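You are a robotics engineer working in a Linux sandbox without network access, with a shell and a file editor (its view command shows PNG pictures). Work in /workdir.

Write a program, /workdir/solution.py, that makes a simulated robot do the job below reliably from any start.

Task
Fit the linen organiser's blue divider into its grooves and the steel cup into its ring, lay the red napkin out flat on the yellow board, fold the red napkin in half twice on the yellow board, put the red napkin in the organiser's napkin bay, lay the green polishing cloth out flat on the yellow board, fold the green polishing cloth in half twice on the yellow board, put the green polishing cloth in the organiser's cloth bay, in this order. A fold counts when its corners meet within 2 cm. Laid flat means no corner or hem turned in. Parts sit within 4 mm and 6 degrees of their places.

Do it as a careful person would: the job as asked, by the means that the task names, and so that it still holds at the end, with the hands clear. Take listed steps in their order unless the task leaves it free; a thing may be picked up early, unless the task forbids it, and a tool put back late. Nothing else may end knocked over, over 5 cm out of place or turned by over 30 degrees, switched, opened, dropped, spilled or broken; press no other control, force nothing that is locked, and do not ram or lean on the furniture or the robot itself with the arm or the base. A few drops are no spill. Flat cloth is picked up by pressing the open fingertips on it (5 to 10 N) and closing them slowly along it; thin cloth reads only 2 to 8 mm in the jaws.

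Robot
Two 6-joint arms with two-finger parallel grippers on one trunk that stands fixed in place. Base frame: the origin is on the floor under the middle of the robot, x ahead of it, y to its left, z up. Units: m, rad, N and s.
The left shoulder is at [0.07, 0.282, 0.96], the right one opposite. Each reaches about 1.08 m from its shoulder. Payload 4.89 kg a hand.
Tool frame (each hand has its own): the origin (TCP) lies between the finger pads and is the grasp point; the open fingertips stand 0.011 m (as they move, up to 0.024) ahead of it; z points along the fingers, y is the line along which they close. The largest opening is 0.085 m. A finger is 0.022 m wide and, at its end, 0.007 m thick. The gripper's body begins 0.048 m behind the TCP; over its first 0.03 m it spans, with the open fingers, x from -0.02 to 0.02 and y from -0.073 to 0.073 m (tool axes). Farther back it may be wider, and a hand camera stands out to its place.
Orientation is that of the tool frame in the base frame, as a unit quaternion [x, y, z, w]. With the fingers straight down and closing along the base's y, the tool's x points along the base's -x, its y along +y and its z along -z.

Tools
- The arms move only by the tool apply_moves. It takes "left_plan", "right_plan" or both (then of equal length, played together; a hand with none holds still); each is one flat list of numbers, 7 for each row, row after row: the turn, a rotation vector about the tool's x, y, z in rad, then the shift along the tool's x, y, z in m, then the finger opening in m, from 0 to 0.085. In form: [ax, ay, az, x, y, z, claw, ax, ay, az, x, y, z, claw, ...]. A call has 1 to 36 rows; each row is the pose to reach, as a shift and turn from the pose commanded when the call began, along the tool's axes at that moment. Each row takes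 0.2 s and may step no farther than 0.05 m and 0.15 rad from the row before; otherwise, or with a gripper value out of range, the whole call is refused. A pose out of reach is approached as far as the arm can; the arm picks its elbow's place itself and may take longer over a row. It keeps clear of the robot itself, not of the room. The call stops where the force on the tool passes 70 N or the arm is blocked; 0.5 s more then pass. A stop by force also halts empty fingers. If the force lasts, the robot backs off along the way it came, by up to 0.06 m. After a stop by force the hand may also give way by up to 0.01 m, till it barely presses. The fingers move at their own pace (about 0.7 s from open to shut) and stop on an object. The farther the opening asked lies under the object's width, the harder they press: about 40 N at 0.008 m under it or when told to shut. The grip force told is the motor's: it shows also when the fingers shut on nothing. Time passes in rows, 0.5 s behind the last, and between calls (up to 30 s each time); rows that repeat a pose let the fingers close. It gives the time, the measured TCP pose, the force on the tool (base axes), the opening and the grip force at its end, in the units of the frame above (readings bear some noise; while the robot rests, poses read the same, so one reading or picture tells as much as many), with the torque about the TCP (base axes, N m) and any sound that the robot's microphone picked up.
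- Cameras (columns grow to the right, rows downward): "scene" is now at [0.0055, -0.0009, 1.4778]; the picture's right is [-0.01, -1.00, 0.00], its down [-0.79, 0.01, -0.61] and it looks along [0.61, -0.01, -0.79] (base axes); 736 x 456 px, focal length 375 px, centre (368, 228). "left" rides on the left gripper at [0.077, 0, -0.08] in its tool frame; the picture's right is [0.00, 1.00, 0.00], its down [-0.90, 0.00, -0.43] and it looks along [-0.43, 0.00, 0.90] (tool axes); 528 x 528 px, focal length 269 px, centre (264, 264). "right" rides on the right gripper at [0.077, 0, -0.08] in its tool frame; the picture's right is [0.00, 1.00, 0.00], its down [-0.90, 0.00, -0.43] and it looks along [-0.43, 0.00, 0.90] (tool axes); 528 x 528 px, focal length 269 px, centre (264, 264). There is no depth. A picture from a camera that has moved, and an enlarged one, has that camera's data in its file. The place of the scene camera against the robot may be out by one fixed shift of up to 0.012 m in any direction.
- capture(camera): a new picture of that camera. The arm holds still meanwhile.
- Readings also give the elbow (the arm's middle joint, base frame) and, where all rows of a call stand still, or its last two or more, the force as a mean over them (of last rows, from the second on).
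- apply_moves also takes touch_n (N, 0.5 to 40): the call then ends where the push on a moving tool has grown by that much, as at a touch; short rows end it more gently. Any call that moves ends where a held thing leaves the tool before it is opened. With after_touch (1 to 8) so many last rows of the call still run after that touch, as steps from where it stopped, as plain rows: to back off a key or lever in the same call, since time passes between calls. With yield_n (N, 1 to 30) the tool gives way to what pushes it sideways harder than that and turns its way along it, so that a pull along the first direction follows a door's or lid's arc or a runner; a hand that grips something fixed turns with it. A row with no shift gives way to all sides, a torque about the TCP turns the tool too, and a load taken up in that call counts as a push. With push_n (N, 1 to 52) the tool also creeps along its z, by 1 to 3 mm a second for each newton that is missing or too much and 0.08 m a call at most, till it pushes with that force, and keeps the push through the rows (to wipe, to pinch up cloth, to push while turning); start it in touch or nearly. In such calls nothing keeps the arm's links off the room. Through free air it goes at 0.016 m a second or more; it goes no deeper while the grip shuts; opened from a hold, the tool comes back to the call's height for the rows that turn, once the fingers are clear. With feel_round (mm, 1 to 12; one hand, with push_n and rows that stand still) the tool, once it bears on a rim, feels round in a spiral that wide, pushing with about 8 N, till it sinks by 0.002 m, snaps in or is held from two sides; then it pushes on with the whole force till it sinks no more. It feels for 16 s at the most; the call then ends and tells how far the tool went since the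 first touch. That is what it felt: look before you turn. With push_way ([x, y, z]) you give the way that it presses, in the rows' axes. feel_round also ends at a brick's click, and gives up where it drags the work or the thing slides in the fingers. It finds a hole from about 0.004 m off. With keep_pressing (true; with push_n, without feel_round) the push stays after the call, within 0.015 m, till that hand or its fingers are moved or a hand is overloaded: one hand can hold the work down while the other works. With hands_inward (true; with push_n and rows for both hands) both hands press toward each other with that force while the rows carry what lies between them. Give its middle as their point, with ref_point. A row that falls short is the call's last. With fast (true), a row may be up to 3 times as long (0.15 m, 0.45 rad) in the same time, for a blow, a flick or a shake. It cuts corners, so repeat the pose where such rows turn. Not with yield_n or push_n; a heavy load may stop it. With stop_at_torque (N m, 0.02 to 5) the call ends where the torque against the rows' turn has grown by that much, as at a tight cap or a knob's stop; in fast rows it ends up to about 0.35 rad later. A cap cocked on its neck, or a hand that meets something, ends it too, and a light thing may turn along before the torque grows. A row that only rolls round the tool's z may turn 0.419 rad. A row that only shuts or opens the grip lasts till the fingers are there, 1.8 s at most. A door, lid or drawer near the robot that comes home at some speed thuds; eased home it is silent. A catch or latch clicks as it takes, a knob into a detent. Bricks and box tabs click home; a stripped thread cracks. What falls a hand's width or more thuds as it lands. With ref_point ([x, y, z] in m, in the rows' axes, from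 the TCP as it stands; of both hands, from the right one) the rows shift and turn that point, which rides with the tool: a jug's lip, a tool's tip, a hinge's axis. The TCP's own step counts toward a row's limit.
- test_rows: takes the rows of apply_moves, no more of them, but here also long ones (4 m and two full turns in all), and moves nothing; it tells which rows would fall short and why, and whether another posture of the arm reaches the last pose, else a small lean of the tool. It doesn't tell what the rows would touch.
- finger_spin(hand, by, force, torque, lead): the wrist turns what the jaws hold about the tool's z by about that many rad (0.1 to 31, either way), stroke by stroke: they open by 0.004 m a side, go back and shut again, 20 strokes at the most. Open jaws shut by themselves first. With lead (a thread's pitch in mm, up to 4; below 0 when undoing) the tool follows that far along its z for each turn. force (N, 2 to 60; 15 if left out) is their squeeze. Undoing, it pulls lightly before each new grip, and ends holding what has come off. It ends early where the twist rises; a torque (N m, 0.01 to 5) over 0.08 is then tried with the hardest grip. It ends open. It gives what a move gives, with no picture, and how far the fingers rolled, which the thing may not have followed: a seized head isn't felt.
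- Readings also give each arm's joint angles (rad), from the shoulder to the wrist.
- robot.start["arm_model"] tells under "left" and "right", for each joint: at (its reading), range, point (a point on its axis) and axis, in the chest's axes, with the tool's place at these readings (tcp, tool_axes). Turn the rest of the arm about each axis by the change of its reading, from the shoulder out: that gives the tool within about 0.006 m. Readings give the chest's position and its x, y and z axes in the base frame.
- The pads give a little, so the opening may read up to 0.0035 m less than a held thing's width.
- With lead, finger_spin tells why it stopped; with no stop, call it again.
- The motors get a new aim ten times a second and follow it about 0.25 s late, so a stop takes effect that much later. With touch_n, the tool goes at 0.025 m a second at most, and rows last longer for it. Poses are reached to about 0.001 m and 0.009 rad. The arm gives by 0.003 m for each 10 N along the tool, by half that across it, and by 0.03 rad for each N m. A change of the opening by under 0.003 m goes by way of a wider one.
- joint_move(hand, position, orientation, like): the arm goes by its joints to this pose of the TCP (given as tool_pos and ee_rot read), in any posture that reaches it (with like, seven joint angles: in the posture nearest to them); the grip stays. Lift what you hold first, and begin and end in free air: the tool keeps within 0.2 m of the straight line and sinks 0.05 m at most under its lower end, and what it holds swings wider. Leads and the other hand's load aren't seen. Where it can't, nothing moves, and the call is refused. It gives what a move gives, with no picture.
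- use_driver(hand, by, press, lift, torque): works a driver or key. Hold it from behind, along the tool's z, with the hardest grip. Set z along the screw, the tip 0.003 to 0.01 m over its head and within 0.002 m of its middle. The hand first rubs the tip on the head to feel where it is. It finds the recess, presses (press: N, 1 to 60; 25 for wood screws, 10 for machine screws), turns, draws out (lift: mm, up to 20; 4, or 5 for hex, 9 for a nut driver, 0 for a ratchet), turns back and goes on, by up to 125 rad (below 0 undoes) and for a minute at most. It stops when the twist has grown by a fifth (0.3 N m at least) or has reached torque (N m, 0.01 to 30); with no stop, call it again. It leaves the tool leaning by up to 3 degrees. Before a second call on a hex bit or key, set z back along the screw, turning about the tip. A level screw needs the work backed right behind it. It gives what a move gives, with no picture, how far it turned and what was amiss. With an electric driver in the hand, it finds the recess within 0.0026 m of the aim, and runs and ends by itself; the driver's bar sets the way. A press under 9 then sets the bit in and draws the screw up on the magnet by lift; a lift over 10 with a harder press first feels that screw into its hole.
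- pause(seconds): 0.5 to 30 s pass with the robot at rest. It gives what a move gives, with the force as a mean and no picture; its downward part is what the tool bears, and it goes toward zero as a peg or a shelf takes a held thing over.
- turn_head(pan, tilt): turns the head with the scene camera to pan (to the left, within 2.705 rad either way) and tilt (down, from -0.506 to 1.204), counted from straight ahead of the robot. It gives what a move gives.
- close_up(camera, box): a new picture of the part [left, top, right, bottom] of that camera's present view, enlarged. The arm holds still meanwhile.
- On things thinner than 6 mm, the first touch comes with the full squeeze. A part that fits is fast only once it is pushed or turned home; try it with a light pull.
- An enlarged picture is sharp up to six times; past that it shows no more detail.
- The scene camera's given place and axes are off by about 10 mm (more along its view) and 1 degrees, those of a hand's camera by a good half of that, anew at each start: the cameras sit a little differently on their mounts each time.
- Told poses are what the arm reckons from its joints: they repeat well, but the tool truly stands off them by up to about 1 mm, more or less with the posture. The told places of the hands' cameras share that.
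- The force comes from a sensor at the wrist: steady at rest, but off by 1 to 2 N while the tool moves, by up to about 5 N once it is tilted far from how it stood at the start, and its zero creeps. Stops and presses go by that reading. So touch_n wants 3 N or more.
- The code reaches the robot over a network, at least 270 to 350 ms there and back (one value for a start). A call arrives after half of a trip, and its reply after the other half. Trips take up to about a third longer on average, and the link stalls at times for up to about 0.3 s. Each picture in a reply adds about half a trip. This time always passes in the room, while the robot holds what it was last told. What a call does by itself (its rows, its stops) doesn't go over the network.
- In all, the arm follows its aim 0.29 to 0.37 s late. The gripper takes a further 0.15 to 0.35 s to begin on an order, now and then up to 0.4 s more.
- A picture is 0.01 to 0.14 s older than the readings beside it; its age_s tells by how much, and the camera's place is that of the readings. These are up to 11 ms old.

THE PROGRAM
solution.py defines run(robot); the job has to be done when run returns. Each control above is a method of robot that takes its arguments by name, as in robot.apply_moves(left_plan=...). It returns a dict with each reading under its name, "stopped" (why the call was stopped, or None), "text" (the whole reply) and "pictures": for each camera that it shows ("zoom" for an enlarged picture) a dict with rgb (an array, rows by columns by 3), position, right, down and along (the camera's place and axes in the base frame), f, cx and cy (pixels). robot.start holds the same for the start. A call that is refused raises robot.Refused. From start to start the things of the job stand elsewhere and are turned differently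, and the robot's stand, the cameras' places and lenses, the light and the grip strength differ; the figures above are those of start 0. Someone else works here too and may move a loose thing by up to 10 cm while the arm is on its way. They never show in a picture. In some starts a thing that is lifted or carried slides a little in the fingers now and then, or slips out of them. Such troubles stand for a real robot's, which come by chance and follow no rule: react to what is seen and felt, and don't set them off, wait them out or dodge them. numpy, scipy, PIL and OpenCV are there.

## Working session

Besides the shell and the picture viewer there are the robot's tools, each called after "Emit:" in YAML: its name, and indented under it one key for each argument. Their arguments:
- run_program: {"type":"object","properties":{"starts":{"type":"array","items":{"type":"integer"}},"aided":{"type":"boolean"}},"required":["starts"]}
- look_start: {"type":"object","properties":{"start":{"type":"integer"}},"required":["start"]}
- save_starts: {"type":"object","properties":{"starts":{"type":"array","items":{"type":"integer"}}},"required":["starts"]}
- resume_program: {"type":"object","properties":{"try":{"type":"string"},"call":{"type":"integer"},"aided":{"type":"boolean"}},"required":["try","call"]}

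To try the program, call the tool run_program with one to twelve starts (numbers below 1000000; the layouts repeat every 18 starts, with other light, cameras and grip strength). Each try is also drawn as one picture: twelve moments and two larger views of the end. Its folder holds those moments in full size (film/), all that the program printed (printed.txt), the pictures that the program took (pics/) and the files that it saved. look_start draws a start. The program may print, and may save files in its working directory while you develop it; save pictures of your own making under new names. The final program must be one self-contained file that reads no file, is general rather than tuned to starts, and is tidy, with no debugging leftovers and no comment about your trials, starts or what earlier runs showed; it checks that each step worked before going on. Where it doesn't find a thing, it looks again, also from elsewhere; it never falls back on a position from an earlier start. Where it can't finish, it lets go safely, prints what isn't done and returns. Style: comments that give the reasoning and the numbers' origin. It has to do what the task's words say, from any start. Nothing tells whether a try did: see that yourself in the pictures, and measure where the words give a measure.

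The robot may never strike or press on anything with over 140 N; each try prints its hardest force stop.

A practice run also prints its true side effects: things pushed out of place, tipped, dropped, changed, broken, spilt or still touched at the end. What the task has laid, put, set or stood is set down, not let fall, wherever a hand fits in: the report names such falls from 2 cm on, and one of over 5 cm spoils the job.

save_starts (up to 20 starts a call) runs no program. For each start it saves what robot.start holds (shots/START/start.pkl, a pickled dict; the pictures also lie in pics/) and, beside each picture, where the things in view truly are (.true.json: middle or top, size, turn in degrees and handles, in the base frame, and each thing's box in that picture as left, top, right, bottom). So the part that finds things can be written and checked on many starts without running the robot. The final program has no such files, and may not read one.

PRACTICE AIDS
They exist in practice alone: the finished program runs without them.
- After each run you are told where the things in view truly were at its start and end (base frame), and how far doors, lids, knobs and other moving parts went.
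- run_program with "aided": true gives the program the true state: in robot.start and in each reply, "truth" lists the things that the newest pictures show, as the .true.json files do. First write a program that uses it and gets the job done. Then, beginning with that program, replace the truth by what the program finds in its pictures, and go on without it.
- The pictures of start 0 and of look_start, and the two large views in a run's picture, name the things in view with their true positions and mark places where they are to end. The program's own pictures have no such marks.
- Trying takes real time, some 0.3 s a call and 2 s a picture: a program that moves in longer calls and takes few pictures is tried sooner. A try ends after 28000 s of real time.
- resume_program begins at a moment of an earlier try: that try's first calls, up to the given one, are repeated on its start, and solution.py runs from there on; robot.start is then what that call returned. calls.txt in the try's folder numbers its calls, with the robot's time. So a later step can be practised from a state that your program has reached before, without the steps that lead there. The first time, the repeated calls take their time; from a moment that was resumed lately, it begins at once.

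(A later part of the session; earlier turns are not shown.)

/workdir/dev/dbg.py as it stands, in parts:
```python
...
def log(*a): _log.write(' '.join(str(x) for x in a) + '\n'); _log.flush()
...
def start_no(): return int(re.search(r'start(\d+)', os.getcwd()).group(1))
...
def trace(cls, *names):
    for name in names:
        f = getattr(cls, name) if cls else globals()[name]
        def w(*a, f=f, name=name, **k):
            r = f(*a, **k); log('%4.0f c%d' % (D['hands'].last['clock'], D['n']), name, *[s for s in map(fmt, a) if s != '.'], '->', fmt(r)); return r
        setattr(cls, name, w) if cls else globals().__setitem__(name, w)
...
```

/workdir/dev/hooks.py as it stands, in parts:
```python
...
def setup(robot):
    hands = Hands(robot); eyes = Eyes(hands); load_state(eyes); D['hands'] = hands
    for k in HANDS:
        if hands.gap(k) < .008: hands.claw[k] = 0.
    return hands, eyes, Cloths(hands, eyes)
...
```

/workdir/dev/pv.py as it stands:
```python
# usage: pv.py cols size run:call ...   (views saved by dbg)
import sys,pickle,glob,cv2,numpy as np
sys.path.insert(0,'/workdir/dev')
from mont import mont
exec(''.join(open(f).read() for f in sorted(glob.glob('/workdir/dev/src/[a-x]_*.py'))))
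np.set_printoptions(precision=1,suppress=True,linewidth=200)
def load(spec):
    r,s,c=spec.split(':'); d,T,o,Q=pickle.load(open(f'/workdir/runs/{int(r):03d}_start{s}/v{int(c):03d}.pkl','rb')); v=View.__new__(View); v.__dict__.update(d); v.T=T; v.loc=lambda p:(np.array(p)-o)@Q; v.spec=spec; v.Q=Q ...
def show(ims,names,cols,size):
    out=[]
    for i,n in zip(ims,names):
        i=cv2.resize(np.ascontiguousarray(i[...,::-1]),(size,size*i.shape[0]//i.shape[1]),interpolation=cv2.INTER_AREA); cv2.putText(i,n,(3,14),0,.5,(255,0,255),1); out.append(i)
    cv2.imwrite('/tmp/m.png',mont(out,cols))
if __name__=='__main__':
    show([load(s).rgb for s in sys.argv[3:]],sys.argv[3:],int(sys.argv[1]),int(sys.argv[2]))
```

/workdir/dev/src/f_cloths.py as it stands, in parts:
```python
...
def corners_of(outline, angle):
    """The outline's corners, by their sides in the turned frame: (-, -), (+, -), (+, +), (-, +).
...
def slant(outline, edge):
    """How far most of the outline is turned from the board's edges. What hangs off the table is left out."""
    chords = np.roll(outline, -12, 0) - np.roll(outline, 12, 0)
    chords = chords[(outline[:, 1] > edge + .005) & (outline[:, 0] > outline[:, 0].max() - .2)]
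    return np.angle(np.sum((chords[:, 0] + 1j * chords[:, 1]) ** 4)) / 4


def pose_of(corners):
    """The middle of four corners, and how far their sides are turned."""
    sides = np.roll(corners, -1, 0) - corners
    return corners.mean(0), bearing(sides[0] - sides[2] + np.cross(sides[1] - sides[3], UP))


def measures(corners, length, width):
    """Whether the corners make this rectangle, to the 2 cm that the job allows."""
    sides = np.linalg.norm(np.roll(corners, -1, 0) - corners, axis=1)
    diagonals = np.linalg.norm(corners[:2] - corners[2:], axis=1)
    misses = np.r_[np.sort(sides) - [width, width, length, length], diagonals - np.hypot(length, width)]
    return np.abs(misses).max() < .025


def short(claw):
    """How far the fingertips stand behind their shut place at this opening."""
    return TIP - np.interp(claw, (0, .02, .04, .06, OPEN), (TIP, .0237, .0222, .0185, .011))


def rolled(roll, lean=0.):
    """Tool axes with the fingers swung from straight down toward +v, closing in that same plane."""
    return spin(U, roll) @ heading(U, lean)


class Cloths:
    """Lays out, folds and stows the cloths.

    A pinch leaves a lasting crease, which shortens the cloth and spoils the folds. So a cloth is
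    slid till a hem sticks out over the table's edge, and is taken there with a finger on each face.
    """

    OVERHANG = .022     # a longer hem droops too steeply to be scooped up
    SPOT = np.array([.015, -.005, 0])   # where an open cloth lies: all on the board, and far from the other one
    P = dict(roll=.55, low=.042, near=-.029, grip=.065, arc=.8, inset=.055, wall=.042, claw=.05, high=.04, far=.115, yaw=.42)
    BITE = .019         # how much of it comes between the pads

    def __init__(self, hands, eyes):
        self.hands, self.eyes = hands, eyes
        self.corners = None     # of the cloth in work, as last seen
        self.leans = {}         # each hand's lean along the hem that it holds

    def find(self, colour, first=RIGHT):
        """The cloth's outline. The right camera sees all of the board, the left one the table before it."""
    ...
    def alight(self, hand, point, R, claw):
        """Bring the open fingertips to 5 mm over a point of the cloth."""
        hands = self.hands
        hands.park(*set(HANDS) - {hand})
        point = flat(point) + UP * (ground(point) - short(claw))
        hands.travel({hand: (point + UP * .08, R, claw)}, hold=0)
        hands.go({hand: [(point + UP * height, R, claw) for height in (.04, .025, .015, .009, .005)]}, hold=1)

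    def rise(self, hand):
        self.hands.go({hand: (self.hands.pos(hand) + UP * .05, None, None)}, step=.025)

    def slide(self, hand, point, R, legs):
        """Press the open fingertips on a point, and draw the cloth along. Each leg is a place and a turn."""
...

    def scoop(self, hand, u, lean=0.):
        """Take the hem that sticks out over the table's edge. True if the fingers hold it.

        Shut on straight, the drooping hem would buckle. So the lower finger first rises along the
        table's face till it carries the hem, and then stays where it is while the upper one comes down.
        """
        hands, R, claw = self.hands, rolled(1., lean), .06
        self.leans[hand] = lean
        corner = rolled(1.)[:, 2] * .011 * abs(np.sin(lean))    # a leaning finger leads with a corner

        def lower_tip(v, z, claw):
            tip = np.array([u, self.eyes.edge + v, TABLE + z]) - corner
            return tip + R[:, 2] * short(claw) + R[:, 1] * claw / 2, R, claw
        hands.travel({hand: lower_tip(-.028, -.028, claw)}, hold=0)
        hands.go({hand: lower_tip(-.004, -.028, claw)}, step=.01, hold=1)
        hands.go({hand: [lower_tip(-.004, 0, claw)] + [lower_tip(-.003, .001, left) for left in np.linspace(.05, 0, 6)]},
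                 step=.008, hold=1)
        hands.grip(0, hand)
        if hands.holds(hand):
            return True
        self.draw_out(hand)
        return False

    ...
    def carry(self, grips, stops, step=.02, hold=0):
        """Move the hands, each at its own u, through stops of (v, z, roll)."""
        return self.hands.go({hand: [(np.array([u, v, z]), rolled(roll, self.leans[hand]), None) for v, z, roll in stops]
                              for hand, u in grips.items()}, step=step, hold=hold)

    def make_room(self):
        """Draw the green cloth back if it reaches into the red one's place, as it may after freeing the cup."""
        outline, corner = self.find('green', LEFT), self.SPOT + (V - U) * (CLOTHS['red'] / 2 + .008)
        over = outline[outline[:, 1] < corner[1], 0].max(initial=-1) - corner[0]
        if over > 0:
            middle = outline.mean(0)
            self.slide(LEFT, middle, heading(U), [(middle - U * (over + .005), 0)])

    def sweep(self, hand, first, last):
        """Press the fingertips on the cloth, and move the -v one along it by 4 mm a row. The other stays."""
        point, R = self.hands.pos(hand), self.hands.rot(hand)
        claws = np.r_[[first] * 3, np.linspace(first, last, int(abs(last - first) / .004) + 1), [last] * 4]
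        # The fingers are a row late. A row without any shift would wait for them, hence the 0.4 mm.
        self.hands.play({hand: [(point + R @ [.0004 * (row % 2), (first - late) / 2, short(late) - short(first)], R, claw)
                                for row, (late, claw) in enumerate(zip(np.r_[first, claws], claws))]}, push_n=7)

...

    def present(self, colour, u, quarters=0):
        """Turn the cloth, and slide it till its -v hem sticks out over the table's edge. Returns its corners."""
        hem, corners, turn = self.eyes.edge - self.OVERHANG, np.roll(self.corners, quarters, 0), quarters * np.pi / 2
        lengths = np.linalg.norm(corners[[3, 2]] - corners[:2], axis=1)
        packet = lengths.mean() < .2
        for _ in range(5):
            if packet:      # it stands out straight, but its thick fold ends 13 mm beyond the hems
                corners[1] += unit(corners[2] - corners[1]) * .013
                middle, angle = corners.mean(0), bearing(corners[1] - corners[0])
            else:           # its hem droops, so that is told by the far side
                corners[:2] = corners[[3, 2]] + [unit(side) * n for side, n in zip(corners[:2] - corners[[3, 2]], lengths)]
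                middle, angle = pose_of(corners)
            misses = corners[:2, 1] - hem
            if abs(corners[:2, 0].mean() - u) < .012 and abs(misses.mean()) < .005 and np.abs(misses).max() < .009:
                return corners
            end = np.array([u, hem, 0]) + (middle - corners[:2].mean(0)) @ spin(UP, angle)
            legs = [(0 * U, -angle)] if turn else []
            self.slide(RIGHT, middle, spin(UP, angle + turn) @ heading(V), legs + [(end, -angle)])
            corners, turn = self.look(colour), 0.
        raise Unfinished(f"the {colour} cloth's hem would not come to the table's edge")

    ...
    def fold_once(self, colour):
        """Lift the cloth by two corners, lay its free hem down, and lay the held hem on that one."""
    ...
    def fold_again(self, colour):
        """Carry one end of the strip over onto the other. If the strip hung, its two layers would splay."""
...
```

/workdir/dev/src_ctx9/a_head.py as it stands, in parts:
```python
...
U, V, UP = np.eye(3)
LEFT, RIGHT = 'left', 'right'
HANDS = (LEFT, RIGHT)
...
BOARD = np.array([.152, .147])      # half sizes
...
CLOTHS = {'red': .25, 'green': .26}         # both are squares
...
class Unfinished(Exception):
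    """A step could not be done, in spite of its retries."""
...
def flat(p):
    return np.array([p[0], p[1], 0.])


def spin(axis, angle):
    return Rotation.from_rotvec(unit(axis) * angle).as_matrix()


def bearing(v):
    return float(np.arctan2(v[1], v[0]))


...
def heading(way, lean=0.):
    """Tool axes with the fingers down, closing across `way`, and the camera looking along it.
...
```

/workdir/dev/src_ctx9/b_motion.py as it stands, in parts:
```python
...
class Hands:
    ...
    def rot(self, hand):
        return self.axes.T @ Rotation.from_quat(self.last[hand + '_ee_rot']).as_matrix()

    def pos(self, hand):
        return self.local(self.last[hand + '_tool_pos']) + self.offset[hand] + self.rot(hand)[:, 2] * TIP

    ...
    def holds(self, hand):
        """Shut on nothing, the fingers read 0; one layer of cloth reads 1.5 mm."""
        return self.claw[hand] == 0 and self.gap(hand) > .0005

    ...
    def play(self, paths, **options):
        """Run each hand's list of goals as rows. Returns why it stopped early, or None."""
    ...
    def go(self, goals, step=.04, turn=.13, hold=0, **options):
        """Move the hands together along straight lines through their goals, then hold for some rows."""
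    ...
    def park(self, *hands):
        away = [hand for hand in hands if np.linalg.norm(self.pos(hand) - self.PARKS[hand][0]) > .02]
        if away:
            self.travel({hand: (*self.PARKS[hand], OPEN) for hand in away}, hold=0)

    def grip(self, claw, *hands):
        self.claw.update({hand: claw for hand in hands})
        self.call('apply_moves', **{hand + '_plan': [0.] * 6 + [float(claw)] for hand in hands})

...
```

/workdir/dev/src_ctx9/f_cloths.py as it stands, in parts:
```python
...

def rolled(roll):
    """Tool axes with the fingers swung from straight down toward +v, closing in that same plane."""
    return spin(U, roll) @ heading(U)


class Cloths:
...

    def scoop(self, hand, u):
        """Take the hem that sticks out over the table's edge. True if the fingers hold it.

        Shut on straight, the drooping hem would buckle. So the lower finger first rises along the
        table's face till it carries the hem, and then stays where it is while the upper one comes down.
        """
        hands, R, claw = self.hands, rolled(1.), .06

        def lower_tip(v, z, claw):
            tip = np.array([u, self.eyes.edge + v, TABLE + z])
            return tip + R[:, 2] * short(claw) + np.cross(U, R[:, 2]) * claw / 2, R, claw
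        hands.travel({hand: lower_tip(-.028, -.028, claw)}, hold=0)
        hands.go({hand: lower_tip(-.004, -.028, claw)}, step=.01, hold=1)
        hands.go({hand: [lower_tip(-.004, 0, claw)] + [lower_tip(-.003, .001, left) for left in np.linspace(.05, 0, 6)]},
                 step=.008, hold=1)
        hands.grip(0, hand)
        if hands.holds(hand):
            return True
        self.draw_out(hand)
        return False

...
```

```bash
cd /workdir; for s in 196 179 188 195; do echo == $s; cut -c1-170 runs/071_start$s/log.txt; done
```

```text
== 196
     seen -404,-197 -170,-188 -162,0 -401,-10
  c8 sweep -394,-205,-11 -157,-148,-3 -161,45,-2 -409,46,-11 top 15 l 1.9
  c11 sweep -225,-191,-100 -41,-157,2 -153,32,-3 -354,-66,-3 top 27
  32 c12 hop [-185.0,-138.9,0.0] -0.04261 -> None
     seen -278,-184 -41,-154 -151,7 -354,-65
  c17 sweep -202,-196,-72 -63,-127,1 -153,32,-3 -359,-61,-3 top 29 l 1.9
  c20 sweep -167,-204,-16 44,-115,1 -111,24,1 -230,-82,-3 top 29
  59 c21 hop [-170.0,-88.7,0.0] 0.6011 -> None
     seen -147,-188 47,-118 -92,54 -231,-79
  c28 slide -65,-175,-3 163,-147,-1 83,51,1 -91,11,1 top 37
     seen -65,-175 162,-147 109,73 -93,12
  c34 slide -103,-105,1 136,-135,1 91,87,1 -83,99,1 top 23
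     seen -105,-106 137,-137 125,108 -82,100
RES red flat c36 174 273 top 23
RES le "solution.py", line 1293, in run
    cl.lay_out('red'); cl.fold_once('red'); cl.fold_again('red')
    ~~~~~~~~~~^^^^^^^
  File "solution.py", line 1268, in w
    try: f(self, colour)
         ~^^^^^^^^^^^^^^
  File "solution.py", line 1043, in lay_out
    raise Unfinished(f'the {colour} cloth would not lie flat on the board')
<run_path>.Unfinished: the red cloth would not lie flat on the board

== 179
     seen -392,-197 -172,-181 -167,17 -407,47
  c8 sweep -399,-206,-14 -169,-157,8 -157,35,-3 -406,46,-10 top 18 l 2.3
  c11 sweep -232,-184,-96 -53,-159,19 -154,4,-3 -336,-49,-3 top 28
  33 c12 hop [-190.0,-139.4,0.0] -0.02431 -> None
     seen -272,-186 -38,-180 -141,28 -337,-48
  c17 sweep -188,-193,-70 -71,-170,5 -158,-3,-3 -320,-42,-3 top 34 l 2.0
  c20 sweep -81,-185,-76 104,-107,9 -85,-6,1 -221,-85,-3 top 24
  60 c21 hop [-170.0,-139.4,0.0] 0.4607 -> None
     seen -129,-181 110,-111 -74,46 -224,-82
  c28 slide -51,-204,-24 172,-149,11 56,33,1 -108,33,1 top 18
     seen -48,-201 172,-151 85,76 -110,32
  c34 slide -97,-131,1 143,-131,9 68,72,1 -88,119,1 top 19
     seen -97,-133 148,-132 101,117 -90,118
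RES red flat c36 162 262 top 19
RES le "solution.py", line 1293, in run
    cl.lay_out('red'); cl.fold_once('red'); cl.fold_again('red')
    ~~~~~~~~~~^^^^^^^
  File "solution.py", line 1268, in w
    try: f(self, colour)
         ~^^^^^^^^^^^^^^
  File "solution.py", line 1043, in lay_out
    raise Unfinished(f'the {colour} cloth would not lie flat on the board')
<run_path>.Unfinished: the red cloth would not lie flat on the board

== 188
     seen -394,-170 -174,-189 -156,58 -397,21
  c8 sweep -404,-182,-10 -166,-144,-3 -152,46,-1 -396,70,-8 top 11 l 1.5
  c11 sweep -227,-204,-67 -44,-157,0 -158,22,-3 -338,-24,-3 top 29
  32 c12 hop [-191.0,-139.6,0.0] -0.07376 -> None
     seen -261,-184 -17,-143 -145,36 -338,-24
  c17 sweep -231,-211,-48 -32,-116,1 -159,11,-3 -344,-13,-3 top 32 l 0.0
  c19 sweep -230,-198,-66 -14,-130,1 -155,13,-4 -338,-23,-3 top 31
  54 c20 hop [-170.0,-77.6,0.0] 0.6232 -> None
     seen -257,-184 -13,-127 -160,41 -338,-22
  c25 sweep -225,-211,-28 -47,-86,1 -159,4,1 -336,-16,-3 top 32 l 1.9
  c28 sweep -178,-168,1 -33,-122,1 -84,43,1 -227,-2,-3 top 23
  81 c29 hop [-170.0,-61.5,0.0] 0.7218 -> None
     seen -179,-166 7,-28 -56,87 -228,-1
  c36 slide -84,-116,1 84,-116,1 80,56,1 -72,64,1 top 25
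     seen -83,-119 146,-32 114,93 -75,64
  c42 slide -103,-120,1 63,-135,1 77,49,1 -75,73,1 top 23
     seen -81,-128 139,-39 54,88 -105,-116
  c48 slide -111,2,1 17,-112,1 118,42,1 -12,119,1 top 22
     seen -111,-3 137,-70 163,60 -13,118
  c54 slide -122,-79,1 34,-141,1 87,37,1 -65,74,1 top 21
     seen -102,-94 140,-61 123,69 -68,73
RES red flat c56 156 237 top 21
RES le "solution.py", line 1293, in run
    cl.lay_out('red'); cl.fold_once('red'); cl.fold_again('red')
    ~~~~~~~~~~^^^^^^^
  File "solution.py", line 1268, in w
    try: f(self, colour)
         ~^^^^^^^^^^^^^^
  File "solution.py", line 1043, in lay_out
    raise Unfinished(f'the {colour} cloth would not lie flat on the board')
<run_path>.Unfinished: the red cloth would not lie flat on the board

== 195
     seen -410,-185 -168,-179 -166,-13 -401,-3
  c8 sweep -393,-209,-40 -160,-170,-3 -165,27,-3 -408,25,-20 top 12 l 2.1
  c11 sweep -210,-188,-124 -43,-183,-4 -134,39,2 -345,-94,-3 top 7
  31 c12 hop [-187.0,-140.1,0.0] -0.01319 -> None
     seen -280,-185 -48,-180 -131,39 -343,-91
  c19 slide -36,-191,-100 151,-196,-5 114,39,1 -122,-44,1 top 9
     seen -67,-185 151,-191 115,40 -121,-43
  c25 slide -76,-178,-3 160,-134,0 133,107,2 -114,71,1 top 7
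     seen -75,-176 160,-134 133,109 -115,71
  c31 slide -105,-135,1 136,-124,1 142,116,2 -107,116,1 top 8
     seen -106,-134 136,-125 144,117 -105,119
RES red flat c33 240 342 top 8
  c37 slide -112,-198,-16 132,-191,-5 136,50,2 -112,49,1 top 8
     seen -109,-192 130,-190 138,51 -111,51
  c44 scoop -111,-200,11 131,-192,-5 136,49,2 -112,49,1 top 11 l 2.1
  c49 scoop -111,-189,23 131,-194,6 134,48,2 -116,43,1 top 23 l 1.5 r 1.5
     seen -116,-67 25,-79 10,8 -111,22
     seen -23,-74 133,-72 142,23 -27,20
  c56 draw_out -117,-60,1 127,-73,2 133,-76,1 -116,-64,1 top 16
     seen -119,-62 133,-76 145,50 -111,64
RES red f1 c59 4 6 -1,4 -6,3 top 16
  c64 slide -126,53,1 -123,-190,-6 -125,-193,-13 -129,53,1 top 16
     seen -122,-191 0,-194 -6,57 -130,53
  c71 scoop -125,51,1 -121,-193,-1 -124,-199,-2 -129,51,1 top 16 l 2.5
  c75 draw_out -126,52,1 -124,48,3 -129,47,5 -128,50,1 top 32
     seen -137,-75 -5,-62 -5,54 -134,49
RES red f2 c78 7 1,3 2,-1 -2,-2 -1,1 top 32
```

```bash
cd /workdir; cat dev/nv.py
```

```text
# usage: nv.py cols size run:start:call...  shows the first saved view at or after each call
import sys; sys.path.insert(0,'/workdir/dev')
from pv import *
def near(s):
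    r,n,c=s.split(':'); k=[int(f[-7:-4]) for f in sorted(glob.glob(f'/workdir/runs/{int(r):03d}_start{n}/v*.pkl'))]; return f'{r}:{n}:{next((x for x in k if x>=int(c)),k[-1])}'
if __name__=='__main__':
    S=[near(s) for s in sys.argv[3:]]; show([load(s).rgb for s in S],S,int(sys.argv[1]),int(sys.argv[2]))
```

```bash
cd /workdir; ls runs/071_start196 runs/071_start196/film runs/071_start179 | head -80; python3 dev/nv.py 4 400 71:196:3 71:196:13 71:196:22 71:196:30 71:179:3 71:179:13 71:179:22 71:179:30 71:188:3 71:188:13 71:188:21 71:188:30
```

```text
runs/071_start179:
calls.txt
film
film.png
log.txt
pics
printed.txt
solution.py
v003.pkl
v005.pkl
v014.pkl
v023.pkl
v030.pkl
v036.pkl

runs/071_start196:
calls.txt
film
film.png
log.txt
pics
printed.txt
solution.py
v003.pkl
v005.pkl
v014.pkl
v023.pkl
v030.pkl
v036.pkl

runs/071_start196/film:
00_0s.png
01_5s.png
02_18s.png
03_25s.png
04_30s.png
05_45s.png
06_52s.png
07_65s.png
08_70s.png
09_76s.png
10_88s.png
11_92s.png
```

View /tmp/m.png

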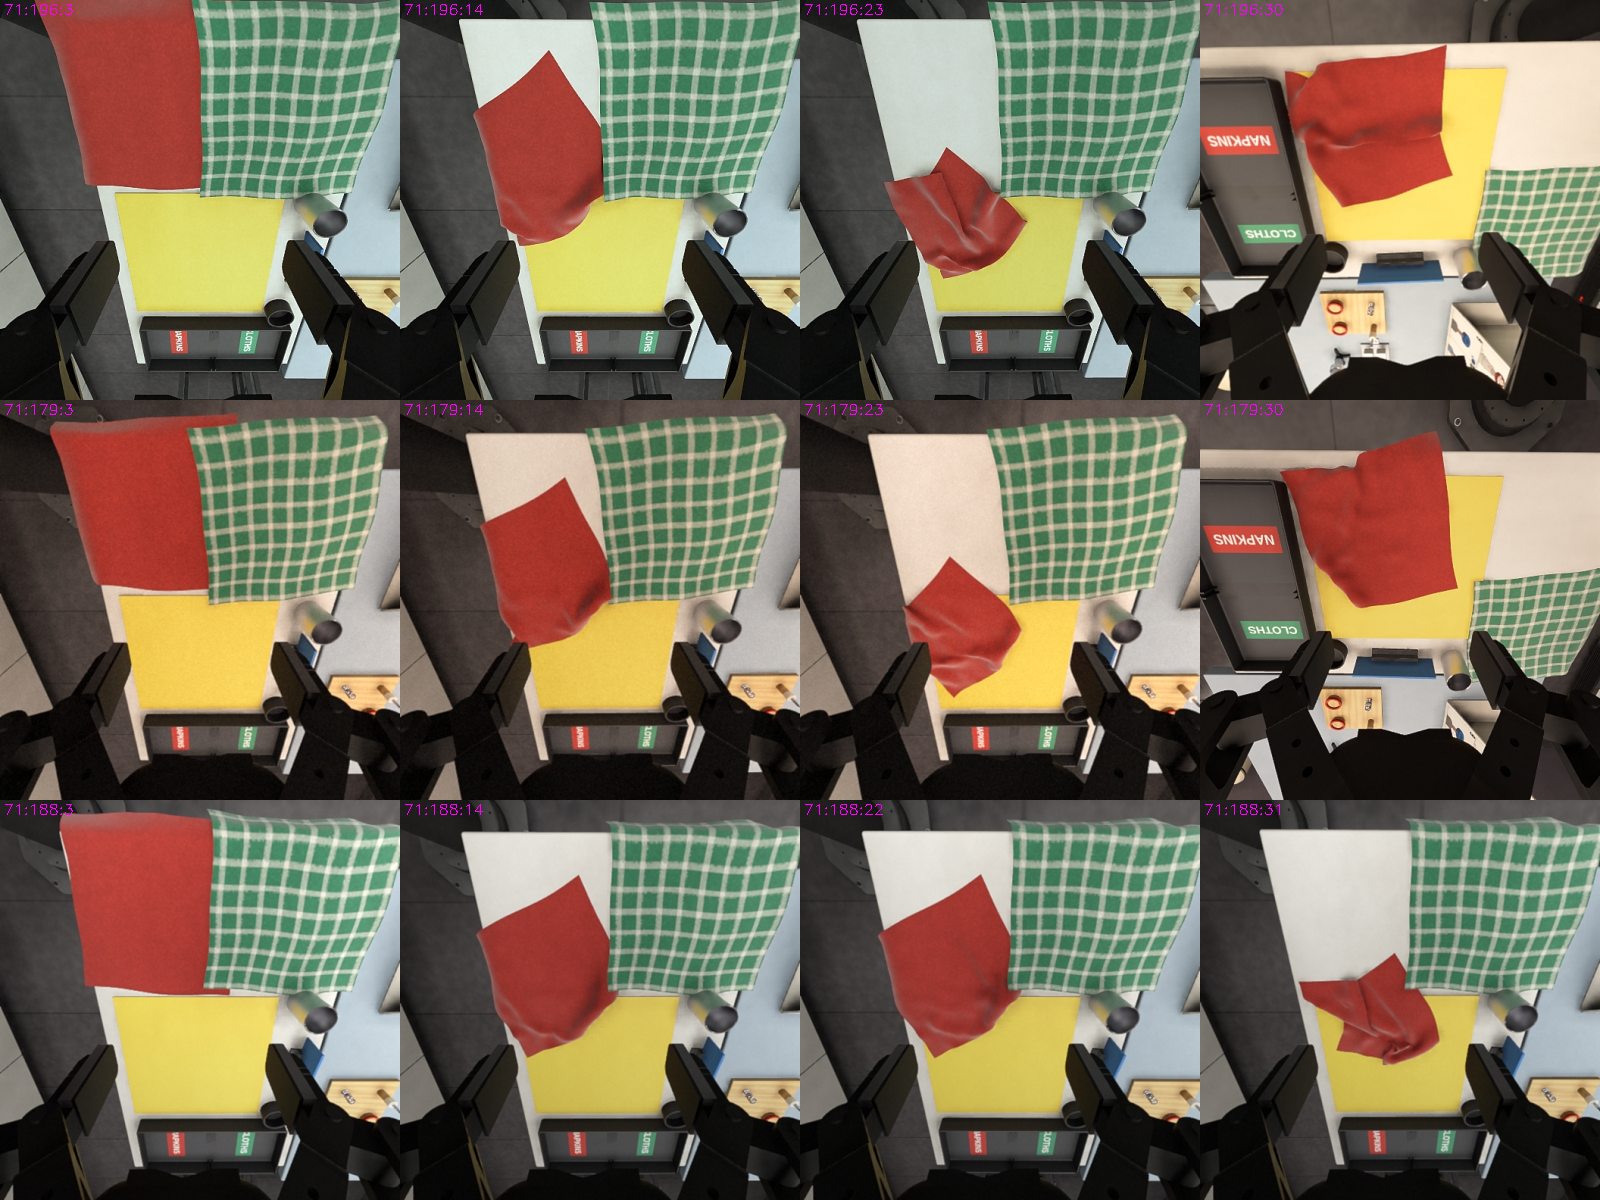

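```bash
cd /workdir; cat dev/tab.py; cat dev/sum.py; python3 dev/tab.py 2>&1 | head -40
```

```text
import json,numpy as np
for i in range(18):
    T={}
    for c in ('scene','left','right'):
        for t in json.load(open(f'shots/{i}/pics/000_{c}.true.json'))['things']: T[t['name']]=t
    b=T['yellow board']; a=np.radians(b['yaw']); u=np.array([np.cos(a),np.sin(a)]); v=np.array([-np.sin(a),np.cos(a)]); o=np.array(b['top'][:2])
    f=lambda p:'%4d,%4d,%3d'%(1000*(np.array(p[:2])-o)@u,1000*(np.array(p[:2])-o)@v,1000*p[2]-741)
    print('%2d'%i,o,'R',*[f(p)+'|' for p in T['red napkin']['own_corners']],'G',*[f(p)+'|' for p in T['green polishing cloth']['own_corners']])
# usage: sum.py run : one line of results a start, then the oddities
import sys,glob,re
for d in sorted(glob.glob(f'/workdir/runs/{int(sys.argv[1]):03d}_*')):
    s=int(d.split('start')[1]); out=[]; odd=[]
    for l in open(d+'/log.txt',errors='ignore'):
        w=l.split()
        if re.match(r'RES (red|gre) ',l):
            out.append((('| ' if w[2]=='flat' else '')+f'{w[2]}@{w[3][1:]} '+{'flat':w[4],'f1':' '.join(w[6:8])}.get(w[2],w[4])+f' t{w[-1]}'))
        elif l.startswith('RES parts'): out.append('parts@'+w[2][1:])
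        elif 'arch' in w[2:3]: out.append('A')
        elif re.search('TEXT|PRINT|put_back|retreat|-> False|Error|Unfinished|stopped',l): odd.append(re.sub(' hand out of reach, approached as far as the arm can','',l.strip())[:110])
    print(s,f'L{s%18}',' '.join(out))
    for l in odd[:3]+odd[3:][-1:]: print('      ',l)
 0 [ 0.721 -0.081] R -418,-171,-24| -185,-200,-43| -125,  16,  6| -368,  72,  0| G -406,  -4,-26| -159,   4,  4| -166, 266,  0| -405, 257,-32|
 1 [ 0.721 -0.01 ] R -365,-198,-40| -116,-193,-32| -124,  36,  4| -373,  26,  0| G -405,   0, -7| -147,  21,  6| -163, 283,  0| -408, 262,-30|
 2 [ 0.686 -0.045] R -403,-200,-14| -156,-198,-39| -134,  26,  7| -381,  46,  0| G -411,  19,-43| -182, -21,  0| -137, 236,  0| -393, 276, -9|
 3 [ 0.651 -0.01 ] R -357,-208,-32| -111,-183, -1| -149,  66,  5| -394,  25, -1| G -407,  19,-34| -169,  25,  1| -171, 287,  0| -406, 280,-38|
 4 [ 0.651 -0.081] R -372,-184,  0| -123,-183, -1| -120,  68,  4| -369,  67,  0| G -406,  33,-51| -188,  -5,  0| -146, 253,  0| -398, 284,-23|
 5 [ 0.686 -0.187] R -410,-197,-11| -164,-193,-47| -132,  20,  7| -379,  48,  0| G -405, -19, -8| -149,   6,  6| -171, 267,  0| -410, 242,-33|
 6 [0.651 0.061] R -379,-202,-35| -130,-197,-24| -143,  43,  7| -391,  28, -1| G -409,  16,-30| -167,  13,  2| -160, 276,  0| -406, 279,-26|
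 7 [ 0.686 -0.187] R -418,-175,-30| -187,-204,-36| -136,  23,  8| -381,  71,  0| G -417,  31,-34| -176,   0,  1| -139, 259,  0| -392, 284,-24|
 8 [ 0.757 -0.045] R -410,-178,-24| -171,-192, -2| -154,  59,  0| -398,  72,-12| G -415,  14,-25| -167,  12,  1| -161, 274,  0| -404, 275,-31|
 9 [ 0.721 -0.01 ] R -412,-194, -8| -165,-200,-20| -149,  43,  5| -395,  56, -5| G -412,  -7,-11| -156,  13,  4| -173, 274,  0| -408, 253,-38|
10 [0.721 0.061] R -360,-200,-42| -114,-192, -9| -146,  55,  6| -392,  21, -1| G -409,  -7, -7| -151,   1,  5| -156, 264,  0| -411, 254,-17|
11 [ 0.651 -0.151] R -376,-178,  0| -127,-190, -2| -111,  60,  4| -361,  72,  0| G -414,  24,-30| -169,   4,  1| -146, 263,  0| -400, 278,-23|
12 [ 0.651 -0.01 ] R -415,-193, -6| -168,-198,-42| -133,  23,  7| -380,  55,  0| G -392,  14,  1| -132,  12,  8| -126, 275,  0| -386, 276, -5|
13 [0.686 0.025] R -416,-198, -7| -168,-200,-31| -148,  33,  5| -395,  51, -3| G -419,  26,-20| -166,  18,  1| -156, 281,  0| -403, 274,-36|
14 [ 0.721 -0.081] R -406,-194,-31| -159,-195,-43| -142,  25,  6| -391,  40, -1| G -411, -15, -3| -153, -38,  5| -126, 222,  0| -385, 246,  0|
15 [ 0.651 -0.01 ] R -413,-204,-36| -165,-196,-33| -168,  33,  0| -408,  27,-22| G -417,  -7,-26| -169, -16,  1| -157, 245,  0| -410, 254,-19|
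16 [ 0.615 -0.116] R -412,-203, -8| -164,-199,-10| -164,  49,  0| -410,  47,-11| G -405, -12, -2| -146,   0,  6| -152, 261,  0| -409, 251,-11|
17 [0.651 0.061] R -406,-202,-29| -173,-200,-23| -163,  41,  0| -410,  48, -9| G -392, -17,  1| -134,  15,  6| -164, 276,  0| -411, 243,-24|
```

```bash
cd /workdir; cp -r dev/src dev/src_ctx10
python3 - <<'E'
import re
p='dev/src/f_cloths.py'; s=open(p).read()
a=s.index("    def sweep(self"); b=s.index("    def present(self")
new='''    def sweep(self, side, first, last):
        """Press the left fingertips on the cloth, and move the one on this side by 4 mm a row. The other stays."""
        point, R = self.hands.pos(LEFT), self.hands.rot(LEFT)
        claws = np.r_[[first] * 3, np.linspace(first, last, int(abs(last - first) / .004) + 1), [last] * 4]
        # The fingers are a row late. A row without any shift would wait for them, hence the 0.4 mm.
        self.hands.play({LEFT: [(point + R @ [.0004 * (row % 2), side * (late - first) / 2, short(late) - short(first)], R, claw)
                                for row, (late, claw) in enumerate(zip(np.r_[first, claws], claws))]}, push_n=7)

    def hop(self, point, angle, side):
        """Pinch a dart into the hem, and lift it over the board's edge. True if the fingers had hold of it."""
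        hands, claw, P = self.hands, self.P['claw'], self.P
        R = spin(UP, angle) @ heading(U)
        self.alight(LEFT, point - V * side * claw / 2, R, claw)
        self.sweep(side, claw, 0)
        hands.grip(0, LEFT)
        held = hands.holds(LEFT)
        if held:
            start, high, far = flat(hands.pos(LEFT)), P['high'], P['far']
            hands.go({LEFT: [(start + [u, side * v, z], None, None) for u, v, z in
                             ((0, .005, high), (far - .04, P['inw'], high), (far - .005, P['back'], .012), (far, P['back'], .004))]},
                     step=.01, hold=1)
        self.sweep(side, 0, claw + .006)
        self.rise(LEFT)
        return held

    def cross_edge(self, colour):
        """Bring the +u hem up on the board, whose edge is a wall to it.

        A lifted dart clears some 80 mm of the hem to each side. The hem's outer end passes beside the
        board, so one dart near its inner end will do, once the cloth lies far enough out.
        """
        step, side, out = -BOARD[0], 1 if colour == 'red' else -1, self.P['pre'] if colour == 'red' else 0
        for _ in range(4):
            outline = self.find(colour, LEFT)
            corners = corners_of(outline, slant(outline, self.eyes.edge))
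            angle = bearing(corners[2] - corners[1]) - np.pi / 2
            hem = outline[((outline - corners[1]) @ spin(UP, angle) @ U > -.014) & (np.abs(outline[:, 1]) < BOARD[1])]
            if hem[:, 0].min() > step + .003:
                return
            if out:
                point = np.array([corners[:, 0].mean(), self.eyes.edge + out + .016, 0])
                self.slide(LEFT, point, heading(V), [(point - V * out, 0)])
                out = 0
                continue
            end = (corners[1:3, 1] * side).max()
            v = side * np.clip(-.025, end - .045, end - .015)
            u = hem[np.abs(hem[:, 1] - v + side * .025).argmin(), 0]
            if self.hop(np.array([(u if u > step + .035 else min(u, step)) - .018, v, 0]), angle, side):
                return
        raise Unfinished(f"the {colour} cloth could not be lifted over the board's edge")

    def lay_out(self, colour):
        """Bring the open cloth to the middle of the board by stages, with a look after each.

        It is always pulled by its leading hem. Pushed or turned while a hem hangs off the table, it would buckle.
        """
        size, step, edge, hand = CLOTHS[colour], -BOARD[0], self.eyes.edge, LEFT
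        if colour == 'red':
            self.make_room()
        self.cross_edge(colour)
        for _ in range(6):
            outline = self.find(colour, hand)
            corners = self.corners = corners_of(outline, slant(outline, edge))
            angle = bearing(corners[2] - corners[1]) - np.pi / 2
            middle, ahead, hand = corners.mean(0), spin(UP, angle) @ U, RIGHT
            lead = corners[1:3].mean(0) - ahead * .025
            if middle[1] > .04:
                point = corners[:2].mean(0) + V * .035
                self.slide(LEFT, point, heading(V), [(point - V * (middle[1] + .01), 0)])
                hand = LEFT
            elif middle[0] > step + .08:
                middle, angle = pose_of(corners)
                if (np.abs(corners[:, :2]) < BOARD - .002).all() and abs(angle) < .1:
                    if measures(corners, size, size) and cv2.contourArea(np.float32(outline[:, :2])) > .88 * size ** 2:
                        return
                    break
                self.slide(RIGHT, middle, spin(UP, angle) @ heading(V), [(self.SPOT, -angle)])
            elif lead[0] < step + .015:
                self.slide(LEFT, lead - U * .05, heading(U), [(lead - U * .02, 0)])
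                hand = LEFT
            else:
                self.slide(RIGHT, lead, spin(UP, angle) @ heading(U), [((self.SPOT[0] + size / 2 - .03, lead[1]), -.6 * angle)])
        raise Unfinished(f'the {colour} cloth would not lie flat on the board')

'''
s=s[:a]+new+s[b:]
s=s.replace("high=.04, far=.115, yaw=.42)","high=.055, far=.11, pre=.035, inw=.025, back=.005)")
s=s.replace('''def rolled(roll, lean=0.):
    """Tool axes with the fingers swung from straight down toward +v, closing in that same plane."""
    return spin(U, roll) @ heading(U, lean)''','''def rolled(roll):
    """Tool axes with the fingers swung from straight down toward +v, closing in that same plane."""
    return spin(U, roll) @ heading(U)''')
s=s.replace("        self.leans = {}         # each hand's lean along the hem that it holds\n","")
s=s.replace("def scoop(self, hand, u, lean=0.):","def scoop(self, hand, u):")
s=s.replace('''rolled(1., lean), .06
        self.leans[hand] = lean
        corner = rolled(1.)[:, 2] * .011 * abs(np.sin(lean))    # a leaning finger leads with a corner
''','''rolled(1.), .06
''').replace("TABLE + z]) - corner","TABLE + z])").replace("rolled(roll, self.leans[hand])","rolled(roll)")
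open(p,'w').write(s)
E
cat > dev/x20.py <<'E'
trace(Cloths, 'hop')
VAR = {}
def run(robot):
    hands, eyes, cl = setup(robot)
    Cloths.P.update(VAR.get(start_no(), {}))
    try:
        hands.park(*HANDS)
        cl.lay_out('red'); cl.fold_once('red'); cl.fold_again('red')
    except Exception: log('RES', traceback.format_exc()[-200:])
E
grep -n "lean" dev/src/f_cloths.py; dev/mk.sh dbg.py hooks.py x20.py
```

```text
ok
```

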